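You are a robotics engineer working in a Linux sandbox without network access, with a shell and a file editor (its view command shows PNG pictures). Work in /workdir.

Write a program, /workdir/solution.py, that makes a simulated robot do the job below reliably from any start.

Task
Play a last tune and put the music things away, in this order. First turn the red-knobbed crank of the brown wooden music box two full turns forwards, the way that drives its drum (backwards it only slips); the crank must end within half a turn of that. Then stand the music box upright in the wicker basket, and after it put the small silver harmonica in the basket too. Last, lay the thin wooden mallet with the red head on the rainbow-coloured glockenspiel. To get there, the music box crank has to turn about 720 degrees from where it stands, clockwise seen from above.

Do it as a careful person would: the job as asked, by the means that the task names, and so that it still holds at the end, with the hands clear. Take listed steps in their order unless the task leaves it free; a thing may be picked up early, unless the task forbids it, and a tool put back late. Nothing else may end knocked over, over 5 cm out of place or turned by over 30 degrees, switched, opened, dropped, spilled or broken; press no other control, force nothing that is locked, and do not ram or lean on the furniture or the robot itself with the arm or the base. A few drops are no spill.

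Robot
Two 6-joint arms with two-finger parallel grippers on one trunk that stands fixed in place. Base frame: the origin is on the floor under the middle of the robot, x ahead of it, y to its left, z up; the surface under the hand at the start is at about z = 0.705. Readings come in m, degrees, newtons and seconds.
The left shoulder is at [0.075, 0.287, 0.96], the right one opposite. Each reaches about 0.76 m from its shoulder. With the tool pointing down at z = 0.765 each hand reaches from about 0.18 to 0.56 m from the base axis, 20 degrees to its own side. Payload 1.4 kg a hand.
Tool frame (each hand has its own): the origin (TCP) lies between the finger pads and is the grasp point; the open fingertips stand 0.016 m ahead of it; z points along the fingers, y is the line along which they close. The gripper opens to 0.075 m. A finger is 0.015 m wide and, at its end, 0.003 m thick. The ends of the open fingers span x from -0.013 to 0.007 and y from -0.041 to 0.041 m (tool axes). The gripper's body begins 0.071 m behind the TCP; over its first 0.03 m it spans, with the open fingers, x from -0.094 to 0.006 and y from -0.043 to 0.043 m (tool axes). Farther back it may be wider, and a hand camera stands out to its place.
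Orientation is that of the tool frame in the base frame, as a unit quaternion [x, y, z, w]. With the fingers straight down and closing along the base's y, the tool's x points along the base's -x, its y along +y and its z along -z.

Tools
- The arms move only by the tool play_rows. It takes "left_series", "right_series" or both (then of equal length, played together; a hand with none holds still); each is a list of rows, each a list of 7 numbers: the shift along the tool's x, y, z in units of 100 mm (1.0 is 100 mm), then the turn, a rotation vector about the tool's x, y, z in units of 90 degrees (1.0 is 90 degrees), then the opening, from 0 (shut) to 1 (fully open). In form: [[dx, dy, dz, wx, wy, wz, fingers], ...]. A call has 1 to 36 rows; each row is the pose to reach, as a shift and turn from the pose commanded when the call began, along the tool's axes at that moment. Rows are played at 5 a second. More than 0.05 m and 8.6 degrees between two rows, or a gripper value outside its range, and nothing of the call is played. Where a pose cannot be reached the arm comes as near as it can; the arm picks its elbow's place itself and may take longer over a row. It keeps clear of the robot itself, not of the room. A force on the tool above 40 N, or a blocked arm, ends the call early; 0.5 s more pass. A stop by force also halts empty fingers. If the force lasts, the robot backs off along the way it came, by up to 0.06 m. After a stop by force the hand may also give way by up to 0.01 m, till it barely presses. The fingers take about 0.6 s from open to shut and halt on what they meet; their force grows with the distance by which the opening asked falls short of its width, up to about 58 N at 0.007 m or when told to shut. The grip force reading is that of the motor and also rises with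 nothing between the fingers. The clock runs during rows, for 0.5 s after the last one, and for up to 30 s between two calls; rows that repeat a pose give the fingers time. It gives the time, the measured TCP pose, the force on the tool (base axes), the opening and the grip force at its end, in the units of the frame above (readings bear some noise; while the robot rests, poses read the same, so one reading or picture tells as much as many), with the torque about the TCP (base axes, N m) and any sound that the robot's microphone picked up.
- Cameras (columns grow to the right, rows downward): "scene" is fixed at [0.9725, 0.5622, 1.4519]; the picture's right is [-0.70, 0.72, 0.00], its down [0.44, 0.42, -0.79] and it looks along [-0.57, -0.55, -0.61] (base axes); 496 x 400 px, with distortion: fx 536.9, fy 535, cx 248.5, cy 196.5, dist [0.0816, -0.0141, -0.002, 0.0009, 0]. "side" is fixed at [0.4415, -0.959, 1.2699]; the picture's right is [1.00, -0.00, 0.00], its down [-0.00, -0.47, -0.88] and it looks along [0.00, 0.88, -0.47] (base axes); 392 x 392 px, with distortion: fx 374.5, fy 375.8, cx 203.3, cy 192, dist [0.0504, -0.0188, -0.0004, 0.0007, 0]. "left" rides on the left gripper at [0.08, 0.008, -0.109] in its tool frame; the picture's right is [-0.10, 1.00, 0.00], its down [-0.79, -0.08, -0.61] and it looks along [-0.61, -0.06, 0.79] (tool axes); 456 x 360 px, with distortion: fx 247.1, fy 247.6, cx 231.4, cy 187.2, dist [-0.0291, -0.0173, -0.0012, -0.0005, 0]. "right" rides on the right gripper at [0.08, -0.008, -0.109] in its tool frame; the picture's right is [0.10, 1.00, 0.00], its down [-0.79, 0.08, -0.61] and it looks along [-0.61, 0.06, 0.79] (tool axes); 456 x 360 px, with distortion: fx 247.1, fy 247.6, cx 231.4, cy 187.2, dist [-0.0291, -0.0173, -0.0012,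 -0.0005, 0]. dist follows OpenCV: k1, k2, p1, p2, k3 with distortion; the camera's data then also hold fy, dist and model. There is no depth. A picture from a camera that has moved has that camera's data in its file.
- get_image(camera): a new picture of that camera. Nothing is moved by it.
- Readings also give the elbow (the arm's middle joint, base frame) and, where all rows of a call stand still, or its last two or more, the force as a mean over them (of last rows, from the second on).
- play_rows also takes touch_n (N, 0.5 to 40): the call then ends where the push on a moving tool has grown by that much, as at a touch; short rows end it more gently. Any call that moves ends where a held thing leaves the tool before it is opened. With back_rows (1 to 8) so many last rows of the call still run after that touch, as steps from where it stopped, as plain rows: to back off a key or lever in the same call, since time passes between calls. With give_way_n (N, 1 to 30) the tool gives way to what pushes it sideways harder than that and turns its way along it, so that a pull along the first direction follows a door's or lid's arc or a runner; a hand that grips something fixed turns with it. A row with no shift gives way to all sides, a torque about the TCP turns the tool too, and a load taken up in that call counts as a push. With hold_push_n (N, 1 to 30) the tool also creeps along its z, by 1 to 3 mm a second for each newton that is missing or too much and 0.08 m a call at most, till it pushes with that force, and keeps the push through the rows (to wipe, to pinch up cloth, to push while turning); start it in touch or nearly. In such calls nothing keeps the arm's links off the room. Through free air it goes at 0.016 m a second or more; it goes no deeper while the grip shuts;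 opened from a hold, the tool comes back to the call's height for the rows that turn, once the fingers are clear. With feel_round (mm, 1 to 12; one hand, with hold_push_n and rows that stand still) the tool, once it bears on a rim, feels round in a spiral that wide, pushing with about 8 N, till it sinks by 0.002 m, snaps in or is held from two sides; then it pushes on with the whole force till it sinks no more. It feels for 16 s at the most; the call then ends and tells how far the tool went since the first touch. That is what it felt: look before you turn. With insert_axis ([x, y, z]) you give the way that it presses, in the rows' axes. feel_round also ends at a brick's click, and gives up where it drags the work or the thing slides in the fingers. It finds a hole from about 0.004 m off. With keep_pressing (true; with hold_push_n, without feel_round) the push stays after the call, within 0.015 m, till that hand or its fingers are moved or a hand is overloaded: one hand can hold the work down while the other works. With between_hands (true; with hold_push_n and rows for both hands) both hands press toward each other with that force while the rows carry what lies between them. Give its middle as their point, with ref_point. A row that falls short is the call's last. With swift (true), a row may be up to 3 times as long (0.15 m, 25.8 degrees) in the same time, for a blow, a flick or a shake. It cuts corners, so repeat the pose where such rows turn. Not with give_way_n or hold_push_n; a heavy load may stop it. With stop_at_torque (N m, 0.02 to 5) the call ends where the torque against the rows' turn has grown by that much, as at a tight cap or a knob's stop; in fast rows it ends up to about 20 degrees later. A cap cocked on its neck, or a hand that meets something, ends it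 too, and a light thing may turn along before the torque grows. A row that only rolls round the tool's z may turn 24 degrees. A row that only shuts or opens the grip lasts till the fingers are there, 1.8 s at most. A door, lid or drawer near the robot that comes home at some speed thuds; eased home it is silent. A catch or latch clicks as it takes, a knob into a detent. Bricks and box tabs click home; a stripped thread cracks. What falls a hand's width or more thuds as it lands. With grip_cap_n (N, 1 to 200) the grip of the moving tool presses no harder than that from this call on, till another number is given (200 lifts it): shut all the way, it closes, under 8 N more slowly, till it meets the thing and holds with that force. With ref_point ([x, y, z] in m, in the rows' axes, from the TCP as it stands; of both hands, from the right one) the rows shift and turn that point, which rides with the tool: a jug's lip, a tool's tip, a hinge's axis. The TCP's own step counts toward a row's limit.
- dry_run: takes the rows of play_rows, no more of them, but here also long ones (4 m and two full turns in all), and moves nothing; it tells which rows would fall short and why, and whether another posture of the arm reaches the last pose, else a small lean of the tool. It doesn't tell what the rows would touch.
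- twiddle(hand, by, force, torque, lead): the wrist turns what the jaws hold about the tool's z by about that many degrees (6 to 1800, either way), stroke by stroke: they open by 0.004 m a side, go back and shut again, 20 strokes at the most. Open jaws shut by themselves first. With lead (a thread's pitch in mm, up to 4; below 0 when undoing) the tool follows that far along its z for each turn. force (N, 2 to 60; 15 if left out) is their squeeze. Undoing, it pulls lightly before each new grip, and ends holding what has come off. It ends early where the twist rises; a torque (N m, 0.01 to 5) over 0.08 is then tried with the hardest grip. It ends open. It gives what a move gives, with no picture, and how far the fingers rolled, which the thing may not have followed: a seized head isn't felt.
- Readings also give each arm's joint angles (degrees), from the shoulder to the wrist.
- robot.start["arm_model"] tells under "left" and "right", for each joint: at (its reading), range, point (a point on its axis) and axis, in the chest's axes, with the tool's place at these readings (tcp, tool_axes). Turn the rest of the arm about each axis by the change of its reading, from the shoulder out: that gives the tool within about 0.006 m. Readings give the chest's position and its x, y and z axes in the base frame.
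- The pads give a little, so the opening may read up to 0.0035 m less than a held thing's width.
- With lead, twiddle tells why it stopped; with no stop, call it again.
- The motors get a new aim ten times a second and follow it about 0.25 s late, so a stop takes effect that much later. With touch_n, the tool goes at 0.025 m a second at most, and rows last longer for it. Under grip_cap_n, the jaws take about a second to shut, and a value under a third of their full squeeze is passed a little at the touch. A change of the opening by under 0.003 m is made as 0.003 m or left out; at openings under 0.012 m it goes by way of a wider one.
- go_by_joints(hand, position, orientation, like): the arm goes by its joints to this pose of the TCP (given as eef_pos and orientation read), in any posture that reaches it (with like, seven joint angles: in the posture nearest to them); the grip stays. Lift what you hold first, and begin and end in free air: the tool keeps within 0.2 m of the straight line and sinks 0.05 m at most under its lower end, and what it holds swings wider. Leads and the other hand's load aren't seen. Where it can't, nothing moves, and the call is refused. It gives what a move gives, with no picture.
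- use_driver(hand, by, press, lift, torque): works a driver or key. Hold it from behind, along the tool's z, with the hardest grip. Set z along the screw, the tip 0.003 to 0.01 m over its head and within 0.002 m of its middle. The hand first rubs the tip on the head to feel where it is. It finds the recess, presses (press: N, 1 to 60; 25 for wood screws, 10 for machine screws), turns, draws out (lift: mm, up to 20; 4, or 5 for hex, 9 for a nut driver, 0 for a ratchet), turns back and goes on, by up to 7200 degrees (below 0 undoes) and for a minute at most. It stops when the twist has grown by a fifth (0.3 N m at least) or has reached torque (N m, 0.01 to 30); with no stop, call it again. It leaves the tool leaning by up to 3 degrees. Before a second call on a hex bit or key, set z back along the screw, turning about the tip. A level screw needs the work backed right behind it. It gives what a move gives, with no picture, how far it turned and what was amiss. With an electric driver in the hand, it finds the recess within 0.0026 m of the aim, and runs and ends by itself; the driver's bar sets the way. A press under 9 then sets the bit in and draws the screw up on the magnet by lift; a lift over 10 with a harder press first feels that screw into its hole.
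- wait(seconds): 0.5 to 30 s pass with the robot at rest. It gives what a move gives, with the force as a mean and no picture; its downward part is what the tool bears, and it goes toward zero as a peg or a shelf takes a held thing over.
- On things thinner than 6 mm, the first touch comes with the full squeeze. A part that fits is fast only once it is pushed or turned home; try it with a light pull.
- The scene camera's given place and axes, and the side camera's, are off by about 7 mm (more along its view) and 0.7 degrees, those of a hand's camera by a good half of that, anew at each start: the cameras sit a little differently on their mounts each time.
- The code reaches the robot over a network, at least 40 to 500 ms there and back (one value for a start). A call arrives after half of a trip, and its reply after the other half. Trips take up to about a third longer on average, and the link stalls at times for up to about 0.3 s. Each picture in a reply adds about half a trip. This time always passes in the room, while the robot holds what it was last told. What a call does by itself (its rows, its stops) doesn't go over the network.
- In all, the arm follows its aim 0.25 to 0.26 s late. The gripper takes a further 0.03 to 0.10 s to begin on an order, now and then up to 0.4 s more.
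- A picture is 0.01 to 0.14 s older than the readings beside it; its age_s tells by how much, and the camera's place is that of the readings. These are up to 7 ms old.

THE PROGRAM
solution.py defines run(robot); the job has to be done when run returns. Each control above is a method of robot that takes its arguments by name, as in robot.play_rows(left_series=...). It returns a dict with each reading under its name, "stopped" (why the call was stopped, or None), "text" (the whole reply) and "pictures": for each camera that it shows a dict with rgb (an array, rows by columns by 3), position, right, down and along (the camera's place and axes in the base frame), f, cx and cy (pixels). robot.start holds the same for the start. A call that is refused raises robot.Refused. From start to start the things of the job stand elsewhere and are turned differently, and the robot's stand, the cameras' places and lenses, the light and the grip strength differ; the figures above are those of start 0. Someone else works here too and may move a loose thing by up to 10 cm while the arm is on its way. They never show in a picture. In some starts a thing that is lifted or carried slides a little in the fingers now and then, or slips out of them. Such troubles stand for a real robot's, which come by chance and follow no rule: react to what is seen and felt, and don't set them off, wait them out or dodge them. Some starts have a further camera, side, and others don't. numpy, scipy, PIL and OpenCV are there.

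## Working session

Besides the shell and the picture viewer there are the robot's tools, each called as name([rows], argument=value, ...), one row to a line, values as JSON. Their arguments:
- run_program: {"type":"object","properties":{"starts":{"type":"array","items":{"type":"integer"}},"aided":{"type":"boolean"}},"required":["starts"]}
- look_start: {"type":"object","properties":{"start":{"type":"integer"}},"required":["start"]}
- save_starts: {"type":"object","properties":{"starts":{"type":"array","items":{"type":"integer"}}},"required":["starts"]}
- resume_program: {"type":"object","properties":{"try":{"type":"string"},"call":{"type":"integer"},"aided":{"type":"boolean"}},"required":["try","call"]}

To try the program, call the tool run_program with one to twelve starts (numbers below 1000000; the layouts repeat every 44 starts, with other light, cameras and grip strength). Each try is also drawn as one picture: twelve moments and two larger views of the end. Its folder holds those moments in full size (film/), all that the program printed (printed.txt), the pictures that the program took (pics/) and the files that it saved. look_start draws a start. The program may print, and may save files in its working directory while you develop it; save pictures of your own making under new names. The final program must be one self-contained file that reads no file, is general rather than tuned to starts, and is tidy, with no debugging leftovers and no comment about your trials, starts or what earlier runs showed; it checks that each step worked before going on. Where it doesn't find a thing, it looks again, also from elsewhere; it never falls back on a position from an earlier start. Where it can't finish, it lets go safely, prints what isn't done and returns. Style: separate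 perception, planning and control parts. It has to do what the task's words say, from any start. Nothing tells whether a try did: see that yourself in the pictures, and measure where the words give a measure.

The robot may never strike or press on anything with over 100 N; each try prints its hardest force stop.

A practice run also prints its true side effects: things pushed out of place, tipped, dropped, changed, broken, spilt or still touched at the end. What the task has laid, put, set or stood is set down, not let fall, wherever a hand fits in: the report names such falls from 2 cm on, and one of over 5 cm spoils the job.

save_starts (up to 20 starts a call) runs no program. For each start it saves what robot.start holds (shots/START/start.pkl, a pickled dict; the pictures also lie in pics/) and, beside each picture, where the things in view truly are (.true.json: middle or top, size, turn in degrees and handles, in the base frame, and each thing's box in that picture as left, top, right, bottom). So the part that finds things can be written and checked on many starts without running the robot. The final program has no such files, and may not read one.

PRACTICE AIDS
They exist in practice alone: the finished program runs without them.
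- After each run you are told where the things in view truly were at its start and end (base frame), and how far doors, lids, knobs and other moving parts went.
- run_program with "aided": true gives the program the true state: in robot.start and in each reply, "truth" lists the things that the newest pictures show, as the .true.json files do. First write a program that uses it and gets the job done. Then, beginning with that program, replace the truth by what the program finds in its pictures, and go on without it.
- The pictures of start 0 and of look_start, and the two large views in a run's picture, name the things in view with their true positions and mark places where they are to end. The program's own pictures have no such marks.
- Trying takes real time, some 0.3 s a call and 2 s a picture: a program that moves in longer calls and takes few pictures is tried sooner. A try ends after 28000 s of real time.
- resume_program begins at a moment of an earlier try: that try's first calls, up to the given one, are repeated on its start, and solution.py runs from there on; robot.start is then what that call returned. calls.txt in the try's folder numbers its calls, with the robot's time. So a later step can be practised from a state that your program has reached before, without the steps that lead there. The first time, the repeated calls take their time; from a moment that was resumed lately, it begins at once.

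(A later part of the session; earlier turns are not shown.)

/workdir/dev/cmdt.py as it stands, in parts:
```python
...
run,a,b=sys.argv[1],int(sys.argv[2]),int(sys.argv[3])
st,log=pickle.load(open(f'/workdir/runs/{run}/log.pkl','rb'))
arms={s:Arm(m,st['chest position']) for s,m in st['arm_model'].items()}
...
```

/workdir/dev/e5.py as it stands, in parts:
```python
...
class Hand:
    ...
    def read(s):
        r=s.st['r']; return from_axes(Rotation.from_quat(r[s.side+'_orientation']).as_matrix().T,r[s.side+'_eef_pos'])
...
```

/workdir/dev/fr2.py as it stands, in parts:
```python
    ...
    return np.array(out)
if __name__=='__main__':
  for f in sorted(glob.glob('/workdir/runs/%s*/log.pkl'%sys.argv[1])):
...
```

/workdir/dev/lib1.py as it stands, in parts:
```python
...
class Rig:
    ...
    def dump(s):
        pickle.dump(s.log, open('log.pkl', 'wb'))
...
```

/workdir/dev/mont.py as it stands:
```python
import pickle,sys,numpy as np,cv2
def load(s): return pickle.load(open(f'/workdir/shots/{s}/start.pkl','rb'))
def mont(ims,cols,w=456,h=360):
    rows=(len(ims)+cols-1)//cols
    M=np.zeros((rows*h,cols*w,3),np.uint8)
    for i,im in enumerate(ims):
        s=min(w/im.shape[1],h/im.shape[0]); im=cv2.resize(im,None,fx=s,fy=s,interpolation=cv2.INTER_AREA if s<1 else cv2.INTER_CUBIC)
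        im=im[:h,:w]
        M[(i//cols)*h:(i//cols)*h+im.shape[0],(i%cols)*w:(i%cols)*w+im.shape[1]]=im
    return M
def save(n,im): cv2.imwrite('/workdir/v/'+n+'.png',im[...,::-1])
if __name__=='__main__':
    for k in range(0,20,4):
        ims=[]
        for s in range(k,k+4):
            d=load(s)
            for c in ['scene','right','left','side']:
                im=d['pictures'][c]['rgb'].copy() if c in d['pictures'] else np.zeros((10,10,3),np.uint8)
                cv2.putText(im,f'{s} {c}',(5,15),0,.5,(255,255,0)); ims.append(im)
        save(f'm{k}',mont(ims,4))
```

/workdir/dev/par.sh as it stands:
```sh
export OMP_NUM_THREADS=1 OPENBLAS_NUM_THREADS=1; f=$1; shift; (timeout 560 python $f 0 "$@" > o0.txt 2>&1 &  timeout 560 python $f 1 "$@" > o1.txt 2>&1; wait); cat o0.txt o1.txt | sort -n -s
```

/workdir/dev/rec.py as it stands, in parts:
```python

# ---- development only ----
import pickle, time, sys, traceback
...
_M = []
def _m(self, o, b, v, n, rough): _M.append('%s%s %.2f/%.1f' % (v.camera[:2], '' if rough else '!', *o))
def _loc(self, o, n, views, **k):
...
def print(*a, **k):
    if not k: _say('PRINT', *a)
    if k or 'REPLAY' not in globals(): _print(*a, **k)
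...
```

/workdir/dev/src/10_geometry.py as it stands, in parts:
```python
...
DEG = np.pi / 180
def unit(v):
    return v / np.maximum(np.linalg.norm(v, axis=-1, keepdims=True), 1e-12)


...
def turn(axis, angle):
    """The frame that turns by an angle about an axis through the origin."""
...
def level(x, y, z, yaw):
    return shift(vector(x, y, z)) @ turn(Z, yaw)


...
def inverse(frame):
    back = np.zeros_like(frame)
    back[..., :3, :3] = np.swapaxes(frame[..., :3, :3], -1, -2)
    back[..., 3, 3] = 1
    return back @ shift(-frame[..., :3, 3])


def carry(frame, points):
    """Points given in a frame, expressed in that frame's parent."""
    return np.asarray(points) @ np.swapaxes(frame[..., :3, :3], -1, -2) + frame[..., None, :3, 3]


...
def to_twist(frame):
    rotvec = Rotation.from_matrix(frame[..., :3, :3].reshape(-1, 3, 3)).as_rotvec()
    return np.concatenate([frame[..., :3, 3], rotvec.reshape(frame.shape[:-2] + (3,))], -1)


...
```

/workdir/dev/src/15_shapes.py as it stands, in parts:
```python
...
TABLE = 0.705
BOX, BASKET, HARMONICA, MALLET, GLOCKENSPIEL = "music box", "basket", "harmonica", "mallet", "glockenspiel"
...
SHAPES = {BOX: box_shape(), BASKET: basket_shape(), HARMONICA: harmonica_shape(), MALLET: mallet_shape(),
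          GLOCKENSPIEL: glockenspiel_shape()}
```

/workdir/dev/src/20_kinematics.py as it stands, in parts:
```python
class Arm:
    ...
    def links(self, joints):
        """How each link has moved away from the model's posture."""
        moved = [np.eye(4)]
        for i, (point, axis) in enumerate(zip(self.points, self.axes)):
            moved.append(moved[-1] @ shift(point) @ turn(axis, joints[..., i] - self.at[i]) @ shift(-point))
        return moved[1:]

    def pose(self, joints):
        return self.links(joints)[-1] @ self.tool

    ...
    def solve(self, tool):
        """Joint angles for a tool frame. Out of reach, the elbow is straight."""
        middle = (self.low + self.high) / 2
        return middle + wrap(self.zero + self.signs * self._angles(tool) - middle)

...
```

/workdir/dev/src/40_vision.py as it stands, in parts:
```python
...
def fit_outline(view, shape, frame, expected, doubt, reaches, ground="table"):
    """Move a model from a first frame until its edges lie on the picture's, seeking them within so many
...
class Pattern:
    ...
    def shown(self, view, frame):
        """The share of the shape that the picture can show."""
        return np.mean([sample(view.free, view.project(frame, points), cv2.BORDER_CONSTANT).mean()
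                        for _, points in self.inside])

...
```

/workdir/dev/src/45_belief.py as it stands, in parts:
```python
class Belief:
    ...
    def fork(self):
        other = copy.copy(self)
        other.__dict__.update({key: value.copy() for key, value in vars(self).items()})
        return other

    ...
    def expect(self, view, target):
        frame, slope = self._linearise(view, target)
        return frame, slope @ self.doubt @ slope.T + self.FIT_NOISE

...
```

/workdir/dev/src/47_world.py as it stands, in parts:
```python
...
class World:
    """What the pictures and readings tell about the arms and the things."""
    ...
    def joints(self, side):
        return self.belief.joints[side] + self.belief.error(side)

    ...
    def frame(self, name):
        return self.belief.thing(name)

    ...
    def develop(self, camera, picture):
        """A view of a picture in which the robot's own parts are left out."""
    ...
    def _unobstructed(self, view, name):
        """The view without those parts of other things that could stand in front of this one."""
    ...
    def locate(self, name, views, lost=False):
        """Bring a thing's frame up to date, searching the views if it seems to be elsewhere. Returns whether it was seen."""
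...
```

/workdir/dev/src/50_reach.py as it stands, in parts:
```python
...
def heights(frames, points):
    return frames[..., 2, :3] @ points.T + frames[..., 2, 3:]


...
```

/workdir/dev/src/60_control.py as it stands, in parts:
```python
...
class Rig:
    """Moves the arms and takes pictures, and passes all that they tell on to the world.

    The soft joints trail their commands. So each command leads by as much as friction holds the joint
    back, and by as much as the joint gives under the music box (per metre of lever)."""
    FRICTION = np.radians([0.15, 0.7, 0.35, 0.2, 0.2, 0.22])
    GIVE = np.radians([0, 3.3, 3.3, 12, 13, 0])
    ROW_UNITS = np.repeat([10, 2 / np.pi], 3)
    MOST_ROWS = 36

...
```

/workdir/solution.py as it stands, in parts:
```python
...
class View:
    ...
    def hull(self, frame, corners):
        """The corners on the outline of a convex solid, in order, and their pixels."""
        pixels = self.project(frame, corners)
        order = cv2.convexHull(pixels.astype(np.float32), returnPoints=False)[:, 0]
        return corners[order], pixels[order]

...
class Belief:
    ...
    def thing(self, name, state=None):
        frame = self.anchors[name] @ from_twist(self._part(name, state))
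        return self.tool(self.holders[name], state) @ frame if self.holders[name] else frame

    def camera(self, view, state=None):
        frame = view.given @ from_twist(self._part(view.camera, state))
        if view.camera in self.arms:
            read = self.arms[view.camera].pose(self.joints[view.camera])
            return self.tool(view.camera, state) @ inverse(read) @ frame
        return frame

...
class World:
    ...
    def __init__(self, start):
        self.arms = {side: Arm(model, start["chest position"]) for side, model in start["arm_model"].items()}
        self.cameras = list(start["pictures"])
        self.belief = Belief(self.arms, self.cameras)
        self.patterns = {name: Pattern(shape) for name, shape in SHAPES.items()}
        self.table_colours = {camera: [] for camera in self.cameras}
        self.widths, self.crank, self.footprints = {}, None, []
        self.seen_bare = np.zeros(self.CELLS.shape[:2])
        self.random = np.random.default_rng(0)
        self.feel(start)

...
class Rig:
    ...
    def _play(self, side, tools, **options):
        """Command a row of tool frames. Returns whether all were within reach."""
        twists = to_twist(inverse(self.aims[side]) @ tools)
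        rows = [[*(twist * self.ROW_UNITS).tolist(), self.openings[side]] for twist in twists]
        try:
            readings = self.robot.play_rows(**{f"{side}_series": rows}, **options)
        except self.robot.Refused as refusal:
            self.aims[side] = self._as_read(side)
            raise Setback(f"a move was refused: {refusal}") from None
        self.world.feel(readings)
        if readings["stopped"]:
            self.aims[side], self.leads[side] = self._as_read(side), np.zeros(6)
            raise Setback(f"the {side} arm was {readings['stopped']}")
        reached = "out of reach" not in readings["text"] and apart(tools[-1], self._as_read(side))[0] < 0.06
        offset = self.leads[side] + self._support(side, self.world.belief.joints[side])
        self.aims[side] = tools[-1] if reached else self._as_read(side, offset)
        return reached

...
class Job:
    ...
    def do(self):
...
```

```bash
cd /workdir; cut -c1-150 runs/012_start10/trace.txt | grep -v "locate \(glock\|malle\|harmo\|baske\)" | awk '$1<165' | grep -v "follow.*0.0316\|follow.*0.031[0-9]" | awk '!/locate music ok/ || NR%3==0' | head -100
```

```text
  4 read_crank True 3 true -0.0 
  4 stroke left 3..-51 flip 3 
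  5 follow r to (0.200 -0.560 1.000 120) lean 0 el 84 off [0, 0, -3] F [2, -2, 3] w 0.0750 
  7 locate music ok (0.632 -0.016 0.706 89) le 0.57/0.7 +2 true (0.620 -0.020 90) 
  7 read_crank True -3 true -0.0 
  9 locate music UNSEEN (0.632 -0.016 0.706 89) le 0.40/0.6 +2 true (0.620 -0.020 90) 
 11 locate music ok (0.631 -0.016 0.705 89) le 0.40/0.6 sc 0.83/0.8 si 0.00/0.0 +15 true (0.620 -0.020 90) 
 14 read_crank False -27 true 22.9 
 18 locate music ok (0.631 -0.017 0.706 90) le 0.64/1.0 sc 0.86/1.0 si 0.00/0.0 true (0.620 -0.020 90) 
 18 read_crank True -24 true 22.9 
 18 stroke left -24..-101 flip 0 
 19 follow l to (0.200 0.560 1.000 -120) lean 0 el 85 off [1, -1, -2] F [1, 2, 0] w 0.0750 
 20 follow r to (0.618 0.007 0.890 -72) lean 58 el 34 off [2, 2, 1] F [2, 1, 2] w 0.0520 
 21 locate music UNSEEN (0.631 -0.017 0.706 90) ri 0.00/0.0 true (0.620 -0.020 90) 
 23 locate music ok (0.631 -0.017 0.706 90) ri 0.00/0.0 sc 0.00/0.0 si 0.70/1.0 true (0.620 -0.020 90) 
 24 follow r to (0.619 0.008 0.819 -76) lean 56 el 38 off [-2, 1, -3] F [8, 2, 0] w 0.0520 
 25 locate music UNSEEN (0.627 -0.021 0.706 89) ri 0.57/0.3 +2 true (0.620 -0.020 90) 
 27 locate music ok (0.626 -0.022 0.707 89) ri 0.59/0.3 sc 0.00/0.0 si 0.74/0.5 true (0.620 -0.020 90) 
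 28 follow r to (0.614 0.003 0.784 -80) lean 54 el 38 off [-1, 2, 2] F [-2, 0, 1] w 0.0520 
 29 locate music UNSEEN (0.626 -0.022 0.707 89) ri 0.33/0.4 +2 true (0.620 -0.020 90) 
 31 locate music UNSEEN (0.626 -0.022 0.707 89) ri 0.33/0.4 sc 0.00/0.0 si 0.00/0.0 +12 true (0.620 -0.020 90) 
 32 fingers right ask 0.0000 got 0.0301 
 33 PRINT Trying again: the right arm was stopped in row 10 (right hand): the held thing left the tool; the commanded pose is now the measured one.
 33 PRINT Trying again: the music box left the fingers.
 34 fingers right ask 0.0160 got 0.0160 
 34 stroke left -24..-65 flip 0 
 35 follow r to (0.669 -0.021 0.889 173) lean 52 el 37 off [1, 0, -2] F [13, 6, 1] w 0.0638 
 36 locate music UNSEEN (0.651 -0.012 0.705 90) ri 0.00/0.0 true (0.615 0.025 100) 
 38 PRINT Trying again: the music box is not where it was.
 38 stroke left -24..-244 flip 0 
 39 follow r to (0.200 -0.560 1.000 120) lean 0 el 83 off [-2, -1, 2] F [0, -2, 0] w 0.0749 
 41 locate music ok (0.627 0.024 0.705 99) le 0.86/0.8 true (0.615 0.025 100) 
 41 read_crank True -85 true 81.7 
 41 read_crank True -85 true 81.7 
 41 PRINT Trying again: the knob is not where it was.
 41 stroke left -85..-246 flip 0 
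 43 read_crank True -84 true 81.7 
 48 read_crank True -207 true 208.4 
 49 stroke left -207..-415 flip 3 
 51 read_crank True -205 true 208.4 
 57 read_crank False -310 true 405.7 
 61 read_crank True -405 true 405.7 
 61 stroke left -405..-608 flip 0 
 63 read_crank True -407 true 405.7 
 65 locate music ok (0.630 0.019 0.705 98) le 0.66/0.7 +2 true (0.615 0.026 100) 
 68 read_crank True -576 true 574.8 
 68 stroke left -576..-734 flip 3 
 70 read_crank True -573 true 574.8 
 72 locate music ok (0.629 0.020 0.705 99) le 0.66/0.9 +2 true (0.614 0.027 100) 
 75 read_crank True -744 true 744.3 
 76 stroke left -744..-700 flip 3 
 78 locate music UNSEEN (0.634 0.018 0.707 98) le 0.09/0.7 +2 true (0.614 0.027 100) 
 80 read_crank True -745 true 744.3 
 82 locate music UNSEEN (0.626 0.023 0.705 98) le 0.36/0.6 +2 true (0.614 0.027 100) 
 87 locate music ok (0.629 0.021 0.705 98) le 0.57/0.9 +2 true (0.614 0.027 100) 
 87 read_crank True -731 true 727.9 
 90 read_crank True -730 true 727.9 
 90 basket_aid basket left g[63] cost 0.1 (0.603 0.355 0.704 -86) [8s]
 91 follow l to (0.587 0.357 0.890 94) lean 7 el 34 off [3, 6, -6] F [5, 0, 1] w 0.0563 
 95 follow l to (0.591 0.359 0.861 94) lean 7 el 37 off [5, 4, 5] F [4, 1, 2] w 0.0563 
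 99 follow l to (0.592 0.359 0.825 95) lean 5 el 34 off [4, 4, -4] F [-5, 0, 1] w 0.0563 
103 follow l to (0.592 0.359 0.826 95) lean 5 el 35 off [4, 3, -5] F [-8, 1, -2] w 0.0563 
104 follow l to (0.592 0.359 0.826 95) lean 5 el 40 off [0, 1, -1] F [-6, 0, -3] w 0.0563 
105 fingers left ask 0.0000 got 0.0078 
106 follow l to (0.494 0.349 0.823 95) lean 0 el 78 off [28, 6, 10] F [7, 1, 2] w 0.0078 
107 follow l to (0.494 0.349 0.823 95) lean 0 el 79 off [26, 6, 10] F [9, 0, 2] w 0.0078 
108 follow l to (0.494 0.349 0.823 95) lean 0 el 80 off [21, 5, 10] F [8, 1, 4] w 0.0078 
109 fingers left ask 0.0560 got 0.0565 
110 follow l to (0.492 0.349 0.887 95) lean 1 el 72 off [4, 1, -4] F [1, 1, -1] w 0.0563 
116 read_crank True -728 true 727.9 
116 basket_aid None 
116 transfer music box left g[7] cost 6.3 (0.630 0.286 0.713 5) 
117 follow l to (0.646 0.019 0.889 -165) lean 49 el 30 off [6, 3, -5] F [2, 0, 0] w 0.0643 
118 locate music UNSEEN (0.627 0.022 0.705 98) le 0.00/0.0 true (0.614 0.027 100) 
121 follow l to (0.647 0.018 0.812 -167) lean 45 el 28 off [6, 4, -5] F [-9, 4, 2] w 0.0643 
123 follow l to (0.649 0.016 0.777 -167) lean 46 el 32 off [10, -1, 5] F [-15, 7, 3] w 0.0643 
124 locate music UNSEEN (0.630 0.020 0.705 98) le 0.33/0.6 +2 true (0.614 0.028 100) 
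126 locate music UNSEEN (0.630 0.020 0.705 98) le 0.33/0.6 sc 0.00/0.0 si 0.00/0.0 +15 true (0.614 0.028 100) 
127 follow l to (0.649 0.016 0.777 -167) lean 46 el 33 off [12, -2, 12] F [-14, 8, 2] w 0.0643 
128 follow l to (0.649 0.016 0.777 -167) lean 46 el 32 off [5, -1, 0] F [-12, 8, 2] w 0.0643 
129 fingers left ask 0.0000 got 0.0000 
130 fingers left ask 0.0640 got 0.0642 
130 PRINT Trying again: the fingers did not shut on the music box as they should.
131 follow l to (0.653 0.016 0.889 -164) lean 51 el 30 off [8, 2, -10] F [9, -4, -1] w 0.0642 
134 read_crank True -709 true 709.1 
134 basket_aid None [4s]
134 transfer music box left g[7] cost 6.5 (0.632 0.270 0.713 5) 
135 follow l to (0.646 0.016 0.889 -165) lean 49 el 34 off [7, 3, -9] F [-7, 5, -2] w 0.0642 
136 locate music UNSEEN (0.628 0.020 0.704 98) le 0.00/0.0 true (0.612 0.027 94) 
139 follow l to (0.646 0.015 0.812 -168) lean 46 el 32 off [7, 4, 2] F [-9, 5, 2] w 0.0642 
141 follow l to (0.646 0.014 0.776 -172) lean 45 el 34 off [9, 0, 4] F [-6, 4, 3] w 0.0642 
142 locate music UNSEEN (0.627 0.020 0.704 94) le 0.28/0.6 +2 true (0.612 0.027 94) 
144 locate music UNSEEN (0.627 0.020 0.704 94) le 0.28/0.6 sc 0.00/0.0 si 0.00/0.0 +12 true (0.612 0.027 94) 
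145 follow l to (0.646 0.014 0.776 -172) lean 45 el 35 off [9, -1, 5] F [-13, 7, 0] w 0.0642 
146 follow l to (0.646 0.014 0.776 -172) lean 45 el 37 off [4, 2, 0] F [-8, 5, -1] w 0.0642 
147 fingers left ask 0.0000 got 0.0000 
148 fingers left ask 0.0640 got 0.0637 
148 PRINT Trying again: the fingers did not shut on the music box as they should.
149 follow l to (0.649 0.017 0.888 -169) lean 49 el 31 off [7, 2, -6] F [1, -1, -2] w 0.0637 
152 read_crank True -711 true 708.7 
```

```bash
cd /workdir; cut -c1-150 runs/012_start40/trace.txt | grep -v "locate " | awk '$1>43 && $1<135' | head -60
```

```text
 44 follow r to (0.200 -0.560 1.000 120) lean 0 el 84 off [1, 0, 0] F [2, -3, 2] w 0.0746 
 45 follow l to (0.620 0.232 0.894 -86) lean 15 el 37 off [2, -3, -2] F [7, 0, 3] w 0.0561 
 47 follow l to (0.617 0.234 0.864 -86) lean 12 el 39 off [0, -2, 7] F [-13, -1, -1] w 0.0561 
 51 follow l to (0.616 0.235 0.827 -86) lean 9 el 39 off [-4, -1, -5] F [-16, 0, -1] w 0.0561 
 55 follow l to (0.617 0.235 0.829 -86) lean 10 el 38 off [-1, 0, -2] F [7, -1, 0] w 0.0561 
 56 fingers left ask 0.0000 got 0.0081 
 57 follow l to (0.586 0.238 0.824 -86) lean 2 el 38 off [14, -1, 3] F [-10, -1, 0] w 0.0081 
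 58 follow l to (0.586 0.238 0.824 -86) lean 2 el 38 off [13, -1, 4] F [5, -1, 2] w 0.0084 
 59 follow l to (0.586 0.238 0.824 -86) lean 2 el 38 off [8, -1, 3] F [7, -1, 2] w 0.0086 
 60 fingers left ask 0.0560 got 0.0561 
 61 follow l to (0.573 0.239 0.888 -86) lean 3 el 36 off [2, -1, -7] F [-4, 0, -2] w 0.0561 
 67 read_crank True -719 true 719.6 
 67 basket_aid None 
 67 transfer music box right g[2] cost 21.0 (0.473 -0.091 0.705 -29) 
 68 follow l to (0.200 0.560 1.000 -120) lean 0 el 83 off [-2, -4, 1] F [3, 4, 2] w 0.0750 
 69 follow r to (0.593 -0.088 0.890 -83) lean 42 el 36 off [3, 2, 0] F [-9, -2, 0] w 0.0515 
 73 follow r to (0.594 -0.087 0.816 -86) lean 40 el 36 off [0, 1, -1] F [-11, -3, 0] w 0.0515 
 75 follow r to (0.594 -0.087 0.781 -87) lean 40 el 36 off [-1, 0, -3] F [0, -1, 0] w 0.0515 
 79 follow r to (0.594 -0.087 0.781 -87) lean 40 el 35 off [0, 1, -1] F [-12, -3, 0] w 0.0515 
 80 fingers right ask 0.0000 got 0.0297 
 81 follow r to (0.591 -0.087 0.963 -77) lean 46 el 38 off [-2, 0, -1] F [-2, 0, -5] w 0.0297 
 83 follow r to (0.502 -0.094 0.948 152) lean 39 el 70 off [-1, 2, 3] F [-4, -5, -5] w 0.0297 
 87 follow r to (0.502 -0.094 0.813 152) lean 39 el 88 off [1, 1, 4] F [-1, 0, -1] w 0.0297 
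 88 follow r to (0.502 -0.094 0.778 152) lean 39 el 90 off [-4, -1, 7] F [-2, 0, 7] w 0.0297 
 89 fingers right ask 0.0457 got 0.0458 
 90 follow r to (0.501 -0.093 0.887 152) lean 39 el 80 off [1, 0, -3] F [-1, -1, -2] w 0.0458 
 93 read_crank True -730 true 727.2 
 93 basket_aid None 
 93 transfer music box left g[3] cost 18.4 (0.746 0.212 0.713 -26) 
 94 follow r to (0.200 -0.560 1.000 120) lean 0 el 84 off [-2, -1, -1] F [2, -4, 2] w 0.0748 
 95 follow l to (0.495 -0.092 0.886 152) lean 48 el 77 off [1, -3, 6] F [0, 0, 2] w 0.0519 
 99 follow l to (0.495 -0.092 0.814 152) lean 48 el 83 off [0, 0, 0] F [-1, -1, 2] w 0.0519 
103 follow l to (0.494 -0.092 0.779 153) lean 48 el 84 off [-1, 0, 0] F [0, 1, 2] w 0.0519 
107 fingers left ask 0.0000 got 0.0297 
108 follow l to (0.493 -0.092 0.943 153) lean 48 el 68 off [0, 1, 2] F [1, 1, -6] w 0.0297 
110 follow l to (0.769 0.211 0.982 134) lean 72 el 36 off [-1, 0, 3] F [-11, 0, -5] w 0.0297 
114 follow l to (0.768 0.211 0.981 136) lean 71 el 35 off [-3, -1, 1] F [-9, 0, -4] w 0.0297 
115 follow l to (0.770 0.211 0.842 145) lean 63 el 36 off [-1, -1, 6] F [-9, 1, -2] w 0.0297 
119 follow l to (0.770 0.211 0.808 145) lean 63 el 38 off [-6, -1, -5] F [-11, 0, 2] w 0.0297 
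120 fingers left ask 0.0457 got 0.0455 
121 follow l to (0.767 0.211 0.913 144) lean 66 el 36 off [-1, 0, -6] F [2, 0, -1] w 0.0455 
125 follow l to (0.615 0.228 0.900 173) lean 30 el 51 off [-2, 1, 2] F [7, -1, 1] w 0.0455 
131 basket_aid None 
131 transfer None 
131 PRINT Trying again: no hand can take the harmonica to the basket.
134 basket_aid None 
134 transfer None 
134 PRINT Trying again: no hand can take the harmonica to the basket.
```

```bash
cd /workdir/dev; cat common.py core.py; cat > replay.py <<'E'
# replay a logged run through the run's own code (old=True) or the current code; python replay.py RUN upto
import sys,pickle,core,numpy as np
from common import *
class Done(BaseException): pass
class Rb:
    class Refused(Exception): pass
    def __init__(s,run,upto):
        s.start,s.all=pickle.load(open(f'/workdir/runs/{run}/log.pkl','rb'));s.i=0;s.upto=upto;s.n=0
    def play_rows(s,**a):
        while s.i<len(s.all) and s.all[s.i][0]!='play_rows': s.i+=1
        if s.i>=min(s.upto,len(s.all)): raise Done
        s.i+=1;s.n=s.i;return s.all[s.i-1][2]
    def get_image(s,camera):
        j=s.i;c=[]
        while j<len(s.all) and s.all[j][0]!='play_rows':
            if s.all[j][1]['camera']==camera: c.append(j)
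            j+=1
        if not c: raise KeyError(camera)
        j=next((j for j in c if j>=s.n),c[-1]);s.n=j+1
        if j>=s.upto: raise Done
        return s.all[j][2]
def replay(run,upto,old=False,setup=None,quiet=True):
    g={'REPLAY':1,'__name__':'__main__'}
    src=open(f'/workdir/runs/{run}/solution.py').read().split('# ---- development only')[0] if old else core.src()
    exec(src+open('/workdir/dev/rec.py').read(),g)
    rb=Rb(run,upto);R=g['_R']=g['_Rec'](rb)
    g['_say']=(lambda *a:None) if quiet else (lambda *a:print('%3d'%rb.n,*a))
    v0=g['Rig'].views
    def views(s,*cs):
        o=[]
        for c in cs:
            try: o+=v0(s,c)
            except KeyError: pass
        return o
    g['Rig'].views=views
    J=g['Job'](R)
    if setup: setup(g,J,rb)
    try: J.do()
    except Done: pass
    return g,J
def overlay(g,W,v,names,belief=None,k=1.5):
    import cv2
    B=belief or W.belief;im=cv2.resize(np.clip(v.rgb*(150/max(v.rgb.mean()*1.6,1)),0,255).astype(np.uint8),None,fx=k,fy=k,interpolation=cv2.INTER_CUBIC);eye=g['inverse'](B.camera(v))
    for n in names:
        if n in B.anchors:
            for _,c in g['SHAPES'][n].parts:
                if (g['carry'](eye@B.thing(n),c)[:,2]>.01).all(): cv2.polylines(im,[((v.hull(eye@B.thing(n),c)[1]+.5)*k-.5).round().astype(np.int32)],True,(0,255,0),1)
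    return im
def snap(g,W):
    B=W.belief;return dict(B={k:v for k,v in vars(B).items() if k!='arms'},W={k:v for k,v in vars(W).items() if k in('table_colours','widths','crank','footprints','seen_bare')})
def restore(g,run,d):
    import copy
    W=g['World'](Rb(run,0).start);d=copy.deepcopy(d);vars(W.belief).update(d['B']);vars(W).update(d['W']);return W
if __name__=='__main__':
    # save the world as it was before each picture-based locate of the run: snaps/RUN.pkl  {call: (state, name, [call numbers of views])}
    import copy,os
    for run in sys.argv[1:]:
        S=[]
        def setup(g,J,rb):
            W=J.world;lo=W.locate;de=W.develop
            def d(c,p): v=de(c,p);v.call=rb.n;return v
            def l(n,vs,**k):
                S.append(dict(call=rb.n,name=n,views=[(v.camera,getattr(v,'call',0)) for v in vs],state=copy.deepcopy(snap(g,W)),truth=copy.deepcopy(g['_R'].truth)));S[-1]['state']['W']['seen_bare']=W.seen_bare.astype(np.float16);return lo(n,vs,**k)
            W.locate=l;W.develop=d
        replay(run,10**6,True,setup);os.makedirs('snaps',exist_ok=True);pickle.dump(S,open(f'snaps/{run}.pkl','wb'));print(run,len(S),S[-1]['call'])
E
export OMP_NUM_THREADS=1; python replay.py 012_start10 & python replay.py 012_start40; wait
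```

```text
import json,glob,pickle,numpy as np,cv2,sys
sys.path.insert(0,'/workdir/dev'); sys.path.insert(0,'/workdir')
from mont import load,mont,save
def truth(s):
    T={}
    for f in glob.glob(f'/workdir/shots/{s}/pics/*.true.json'):
        for t in json.load(open(f))['things']: T[t['name']]=t
    return T
def tcam(s,c): return {t['name']:t for t in json.load(open(f'/workdir/shots/{s}/pics/000_{c}.true.json'))['things']}
def runlog(run):
    f=sorted(glob.glob(f'/workdir/runs/{run}*/log.pkl'),key=len)[0]
    return pickle.load(open(f,'rb'))
def bright(im,g=None):
    g=g or 200/np.percentile(im,98)
    return np.clip(im*g,0,255).astype(np.uint8)
import glob
def src(*only):
    return '\n\n'.join(open(f).read() for f in sorted(glob.glob('/workdir/dev/src/*.py')) if not only or f.split('/')[-1][:2] in only)
def use(g,*only):
    for f in sorted(glob.glob('/workdir/dev/src/*.py')):
        if not only or f.split('/')[-1][:2] in only: exec(compile(open(f).read(),f,'exec'),g)
012_start10 157 269
012_start40 140 164
```

```bash
cd /workdir/dev; cat > vw.py <<'E'
# python vw.py RUN NAME call[:cam] ... : overlays before (green) / after (red) a locate with the current code
from replay import *
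g={};core.use(g);globals().update({k:v for k,v in g.items() if k[:2]!='__' and k!='run'})
import functools
@functools.cache
def S(run): return pickle.load(open(f'/workdir/dev/snaps/{run}.pkl','rb'))
@functools.cache
def LOG(run): return Rb(run,0)
def case(run,s):
    L=LOG(run);W=World.__new__(World)
    if not hasattr(case,'pat'): case.pat=World(L.start).patterns
    P=g['Pattern'];g['Pattern']=lambda sh:None;W=World(L.start);g['Pattern']=P;W.patterns=case.pat
    d=copy.deepcopy(s['state']);vars(W.belief).update(d['B']);vars(W).update(d['W']);W.seen_bare=W.seen_bare.astype(float);B=W.belief.fork()
    vs=[W.develop(c,(L.all[i-1][2] if i else L.start)['pictures'][c]) for c,i in s['views']];W.belief=B
    return W,vs
if __name__=='__main__':
    run,name=sys.argv[1:3];name=[n for n in SHAPES if n.startswith(name)][0];ims=[]
    for a in sys.argv[3:]:
        s=[s for s in S(run) if s['call']==int(a.split(':')[0]) and s['name']==name][0];W,vs=case(run,s)
        v=[v for v in vs if ':' not in a or v.camera==a.split(':')[1]][0];B=W.belief.fork();M=[];m0=W._match
        def m(b,vv,n,r): o=m0(b,vv,n,r);M.append('%s %.2f/%.1f'%(vv.camera,*o));return o
        W._match=m;ok=W.locate(name,vs);print(a,ok,M[:len(vs)],W.frame(name)[:3,3].round(3))
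        im=overlay(g,W,v,[name],B,1.);im2=overlay(g,W,v,[name],None,1.);im[(im2==(0,255,0)).all(-1)]=(255,0,0);cv2.putText(im,a,(5,18),0,.6,(255,255,255));ims.append(im)
    import os;os.system('rm -f /workdir/v/a.png');save('a',mont(ims,3,456,360))
E
python vw.py 012_start10 music 9 25 29 122 124 142 82 78 72
```

```text
9 False ['left 0.41/0.6'] [ 0.632 -0.016  0.706]
25 False ['right 0.57/0.3'] [ 0.627 -0.021  0.706]
29 False ['right 0.33/0.4'] [ 0.626 -0.022  0.707]
122 True ['left 0.60/0.6'] [0.63  0.02  0.705]
124 False ['left 0.30/0.6'] [0.63  0.02  0.705]
142 False ['left 0.28/0.6'] [0.627 0.02  0.704]
82 False ['left 0.38/0.6'] [0.626 0.023 0.705]
78 False ['left 0.09/0.7'] [0.634 0.018 0.707]
72 True ['left 0.66/0.9'] [0.629 0.02  0.705]
```

View /workdir/v/a.png

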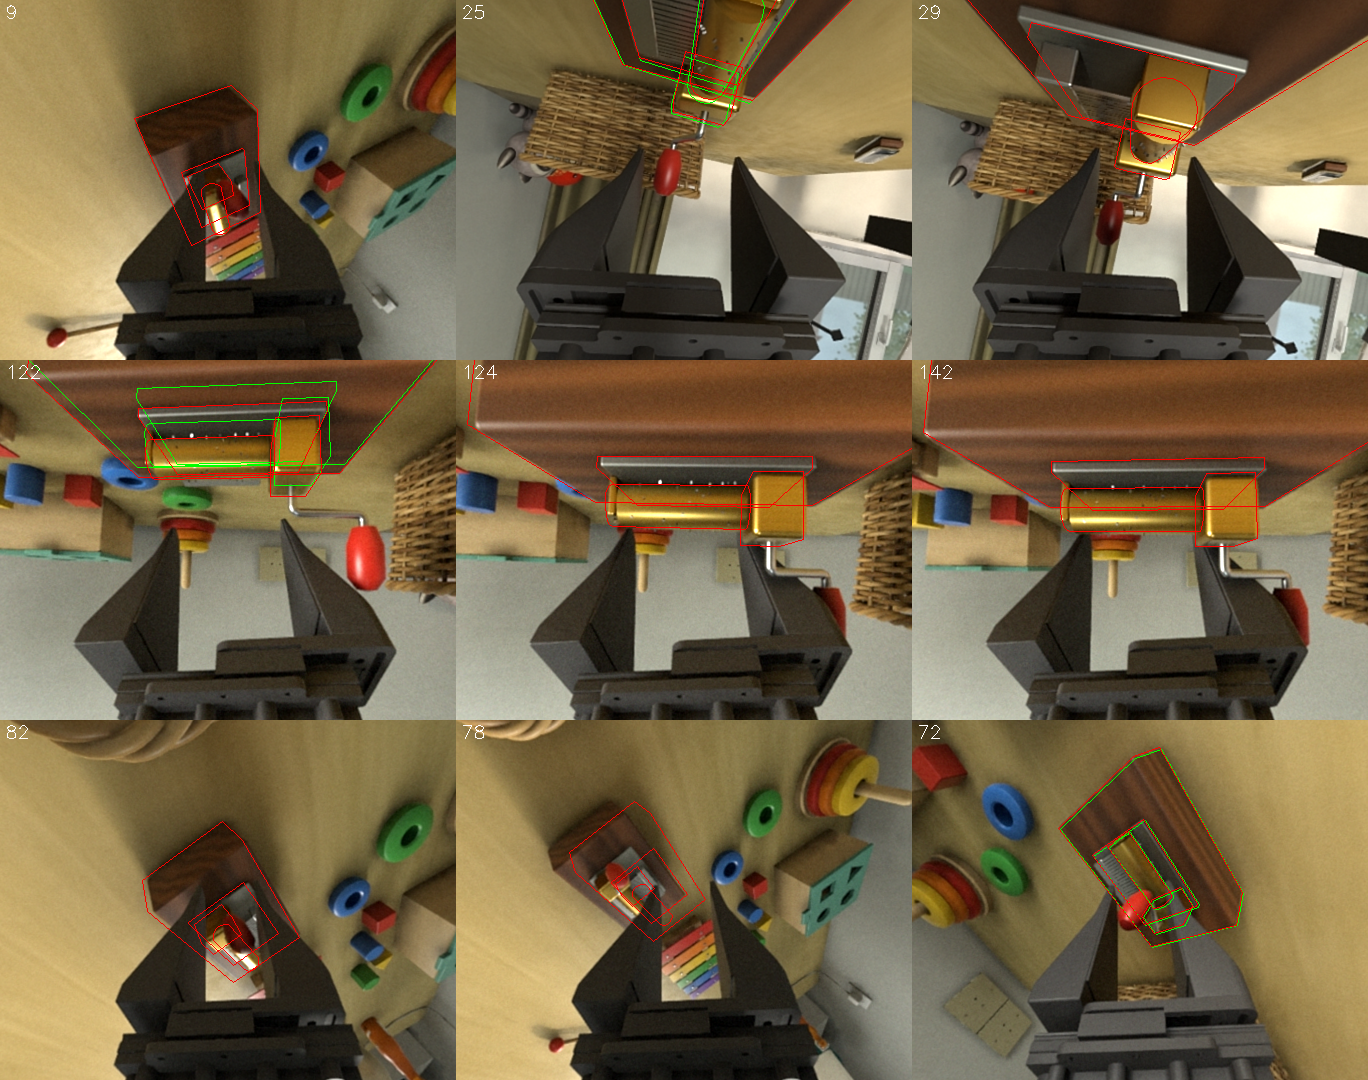

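```bash
cd /workdir/dev; export OMP_NUM_THREADS=1; (timeout 570 python replay.py 011_start1 011_start9 012_start27 012_start24 010_start28 &  timeout 570 python replay.py 012_start0 012_start30 011_start15 010_start11 010_start17; wait) 2>&1 | tail -12; python - <<'E'
import pickle
st,log=pickle.load(open('/workdir/runs/012_start10/log.pkl','rb'))
print([t for t in log[77][2]['truth'] if t['name']=='music box'])
E
```

```text
012_start0 110 164
012_start30 108 165
011_start15 116 179
010_start11 97 150
010_start17 87 128
011_start1 149 254
011_start9 139 227
012_start27 149 226
012_start24 136 205
010_start28 87 134
[{'name': 'music box', 'centre': [0.614, 0.027, 0.744], 'size': [0.14, 0.09, 0.078], 'yaw': 100.0, 'tilt': 0, 'foot_top_z': [0.705, 0.783]}]
```

```bash
cd /workdir/dev; cat > er.py <<'E'
from vw import *
import glob
out={}
for f in sorted(glob.glob('snaps/*.pkl'))[int(sys.argv[1])::2]:
    run=f[6:-4];seen=set();rows=[]
    for s in S(run):
        t=s['truth'].get('music box')
        if s['name']!=BOX or not t or t['centre'][2]>.746 or s['state']['B']['holders'].get(BOX,1): continue
        hv=[x for x in s['views'] if x[0] in('left','right') and x not in seen and x[1]]
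        if not hv: continue
        seen|=set(hv);s=dict(s,views=hv);W,vs=case(run,s)
        for v in vs:
            v=W._unobstructed(v,BOX);E,D=W.belief.expect(v,BOX)
            if W.patterns[BOX].shown(v,E)<.5: continue
            best=None
            for k in range(12):
                F0=turn(W.random.normal(size=3)*2.5*DEG*(k>0),1.)@E
                ft=fit_outline(v,SHAPES[BOX],F0,F0,np.diag([.02]*3+[.1]*3)**2,(16,11,7,5,3,3,3))
                if ft and (not best or ft.quality>best.quality): best=ft
                if best and best.quality>.8: break
            if not best or best.quality<.7: continue
            A=W.arms[v.camera];q=W.belief.joints[v.camera];cam=level(*t['centre'][:2],TABLE,t['yaw']*DEG)@inverse(best.frame)
            tool=cam@inverse(v.given)@A.pose(q);w=to_twist(tool@inverse(A.pose(q)))[3:]
            ax=np.array([(L[:3,:3]@a) for L,a in zip(A.links(q),A.axes)]);e=np.linalg.solve(ax[3:].T,w)/DEG
            z=heights(A.pose(q+1e-4*np.eye(7,6,-1)),np.array([[-.03,0,-.11]]))[:,0];lev=-(z[1:]-z[0])/1e-4
            inn=np.arccos(np.clip(unit(carry(E,[[0,0,.05]])[0])@unit(carry(best.frame,[[0,0,.05]])[0]),-1,1))/DEG
            rows.append((s['call'],v.camera,q/DEG,e,lev,(tool-A.pose(q))[:3,3],inn,best.quality))
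    out[run]=rows;S.cache_clear();LOG.cache_clear()
pickle.dump(out,open(f'er{sys.argv[1]}.pkl','wb'))
E
bash par.sh er.py; python - <<'E'
import pickle,numpy as np
np.set_printoptions(precision=1,suppress=True,linewidth=200,sign=' ')
D={**pickle.load(open('er0.pkl','rb')),**pickle.load(open('er1.pkl','rb'))}
for r in sorted(D): print(r,len(D[r]),'innov',np.array([x[6] for x in D[r]]))
for r,side in (('012_start10','left'),('012_start40','right')):
    for c,s,q,e,lev,dp,inn,ql in D[r]:
        if s==side: print(c,'q',q.round(),'e',e,'lev',(lev[3:]*100),'dp',(dp*1000).round(),'%.1f'%inn)
E
```

```text
010_start11 20 innov [ 0.1  0.7  0.4  0.6  0.3  0.9  1.2  0.3  0.5  1.   0.3  0.8  0.8  0.2  0.5  1.   0.1  0.8  0.1  1.7]
010_start17 17 innov [ 0.   0.1  0.8  0.5  0.8  1.1  0.6  0.5  0.4  0.8  0.6  0.5  0.4  0.1  0.   0.4  0.5]
010_start28 18 innov [ 0.1  0.4  0.1  0.9  1.   0.1  0.7  0.6  0.1  0.6  0.8  0.1  0.6  0.4  0.1  0.3  0.   1.3]
011_start1 20 innov [ 0.2  2.2  1.2  2.3  1.4  1.   0.2  0.8  0.6  0.2  0.6  0.4  0.2  0.5  0.3  0.4  0.6  0.5  0.7  0. ]
011_start15 18 innov [ 0.1  1.9  0.5  0.2  0.5  0.8  0.7  0.2  1.   0.6  0.   0.6  0.2  0.7  0.   0.8  0.4  0.1]
011_start9 16 innov [ 0.1  1.   0.3  0.4  1.4  1.4  0.5  0.4  1.   1.2  0.6  0.2  0.4  0.1  0.5  0.8]
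012_start0 20 innov [ 0.1  0.1  1.4  0.5  0.4  0.7  0.5  0.2  0.8  0.2  0.6  0.5  0.4  0.4  0.7  0.4  0.2  0.   4.5  1.5]
012_start10 19 innov [ 0.1  3.1  1.3  1.   0.7  0.7  0.8  0.2  0.4  1.7  0.9  1.1  0.9  0.6  4.7  2.8  0.3  1.   0.2]
012_start24 15 innov [ 5.2  1.5  1.7  0.9  0.9  0.7  0.7  0.3  0.8  0.8  0.6  0.6  0.9  0.2  1. ]
012_start27 16 innov [ 0.   0.5  0.6  1.1  0.3  0.3  0.6  0.3  0.7  0.2  0.1  0.3  0.3  0.4  0.   0.1]
012_start30 14 innov [ 0.   0.6  0.2  0.9  0.9  0.3  0.7  0.6  0.3  0.6  0.6  0.5  0.   0.1]
012_start40 16 innov [ 0.   0.7  0.3  0.7  0.9  0.4  0.8  0.4  0.2  0.5  0.1  0.6  0.4  0.3  0.1  0.4]
7 q [ 26.  64.  36.  54.  90. -57.] e [-3.8  0.7 -3.8] lev [ 4.9 -1.   0.5] dp [-2.  1. 15.] 3.1
41 q [ 16.  65.  36.  60.  87.  96.] e [-4.3  2.  -3.7] lev [ 4.4  1.6 -0.4] dp [-16. -12.  11.] 1.3
45 q [ 19.  73.  34.  42.  87.  39.] e [-3.7  1.6 -3.8] lev [ 5.6  1.  -0.5] dp [-16.  -2.   9.] 1.0
48 q [  29.   68.   30.   66.   90. -105.] e [-3.1  3.3 -4.4] lev [ 4.  -1.3  0.4] dp [ -1. -13.  18.] 0.7
51 q [  22.   68.   29.   62.   87.  100.] e [-4.9  1.7 -3.8] lev [ 4.9  1.6 -0.5] dp [-17. -14.  13.] 0.7
53 q [  21.   70.   32.   53.   87.  101.] e [-5.   1.6 -3.5] lev [ 5.6  1.5 -0.5] dp [-15. -10.  13.] 0.8
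57 q [  23.   65.   35.   57.   90. -100.] e [-4.6  1.5 -3.4] lev [ 5.3 -1.3  0.5] dp [-4. -4. 21.] 0.2
61 q [ 24.  54.  48.  62.  88.   4.] e [-4.7  1.5 -3.8] lev [ 2.2  0.2 -0.1] dp [-9.  1.  8.] 0.4
63 q [ 16.  68.  29.  58.  87.  76.] e [-4.3  2.1 -3.9] lev [ 5.2  1.5 -0.6] dp [-20. -10.   9.] 1.7
65 q [ 16.  73.  33.  50.  87.  74.] e [-4.4  2.  -3.7] lev [ 4.7  1.5 -0.5] dp [-19.  -7.   9.] 0.9
68 q [  28.   64.   35.   63.   90. -107.] e [-2.4  3.2 -4.7] lev [ 4.3 -1.2  0.4] dp [  2. -15.  19.] 1.1
70 q [ 22.  64.  36.  59.  87.  91.] e [-4.6  1.3 -4.2] lev [ 4.9  1.6 -0.5] dp [-17. -12.  11.] 0.9
72 q [ 22.  71.  36.  55.  87.  94.] e [-5.1  1.3 -4.2] lev [ 4.1  1.6 -0.4] dp [-17. -11.  11.] 0.6
78 q [ 23.  66.  29.  60.  90. -76.] e [-4.2  1.1 -3.4] lev [ 5.3 -1.2  0.6] dp [-0.  1. 19.] 4.7
122 q [  28.   78.   28.   38.  111.   35.] e [-3.7  1.4 -3.8] lev [ 6.7 -1.  -0.1] dp [-18.  -5.  10.] 2.8
140 q [  28.   75.   32.   35.  111.   34.] e [-4.2  1.2 -4.2] lev [ 7.  -1.  -0.2] dp [-17.  -5.  11.] 0.3
158 q [  27.   75.   32.   36.  104.   25.] e [-4.   1.  -4.5] lev [ 6.8 -0.6 -0.1] dp [-17.  -3.  10.] 1.0
160 q [  27.   79.   31.   31.  105.   25.] e [-4.1  0.9 -4.4] lev [ 7.1 -0.7 -0.1] dp [-16.  -3.  11.] 0.2
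4 q [ 26.   8.  86.  87.  90.  26.] e [-0.4 -0.9 -0.8] lev [-1.2  0.7 -0. ] dp [-13.  -4.   1.] 0.0
7 q [ 28.  62.  36.  57.  93. -63.] e [ 2.1 -1.5 -0.8] lev [ 4.9 -1.4  0.6] dp [ 3. -7. -1.] 0.7
9 q [ 28.  69.  37.  53.  92. -62.] e [ 1.3 -1.3 -0.8] lev [ 4.1 -1.4  0.5] dp [ 1. -7. -2.] 0.3
12 q [  15.   60.   38.   67.   90.  106.] e [-0.1 -2.9 -0.4] lev [ 3.8  1.3 -0.4] dp [-4. -3.  0.] 0.7
14 q [ 22.  60.  39.  62.  93. -80.] e [ 2.4 -1.8 -0.4] lev [ 4.  -1.6  0.5] dp [ 4. -7. -1.] 0.9
16 q [ 23.  68.  36.  60.  92. -80.] e [ 2.1 -2.  -0.5] lev [ 3.1 -1.6  0.4] dp [ 3. -6. -1.] 0.4
21 q [ 29.  59.  39.  58.  93. -74.] e [ 2.1 -1.5 -0.5] lev [ 4.7 -1.5  0.5] dp [ 4. -7. -1.] 0.8
23 q [ 29.  68.  38.  57.  92. -79.] e [ 1.9 -1.3 -0.8] lev [ 3.5 -1.5  0.4] dp [ 2. -5. -1.] 0.4
26 q [  15.   62.   35.   68.   91.  101.] e [ 0.5 -3.1 -0.4] lev [ 3.4  1.3 -0.3] dp [-4. -2.  1.] 0.2
28 q [ 22.  60.  37.  63.  93. -79.] e [ 2.6 -2.  -0.2] lev [ 4.  -1.6  0.5] dp [ 5. -7. -1.] 0.5
30 q [ 23.  68.  37.  59.  93. -83.] e [ 2.3 -1.9 -0.4] lev [ 3.3 -1.6  0.4] dp [ 3. -6. -1.] 0.1
35 q [ 29.  61.  36.  61.  93. -78.] e [ 1.8 -1.4 -0.4] lev [ 4.4 -1.6  0.5] dp [ 3. -7. -1.] 0.6
37 q [ 29.  68.  37.  57.  93. -77.] e [ 2.1 -1.2 -0.6] lev [ 3.6 -1.6  0.4] dp [ 2. -5. -1.] 0.4
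40 q [ 28.  60.  39.  54.  94. -56.] e [ 2.4 -1.4 -0.3] lev [ 5.2 -1.3  0.6] dp [ 2. -7. -2.] 0.3
43 q [ 28.  60.  39.  54.  94. -56.] e [ 2.4 -1.4 -0.4] lev [ 5.2 -1.3  0.6] dp [ 2. -7. -2.] 0.1
74 q [ 15.  70.  36.  57.  54. -70.] e [ 1.  -0.8 -0.5] lev [ 3.3  2.1  0.1] dp [ 2. -7. -2.] 0.4
```

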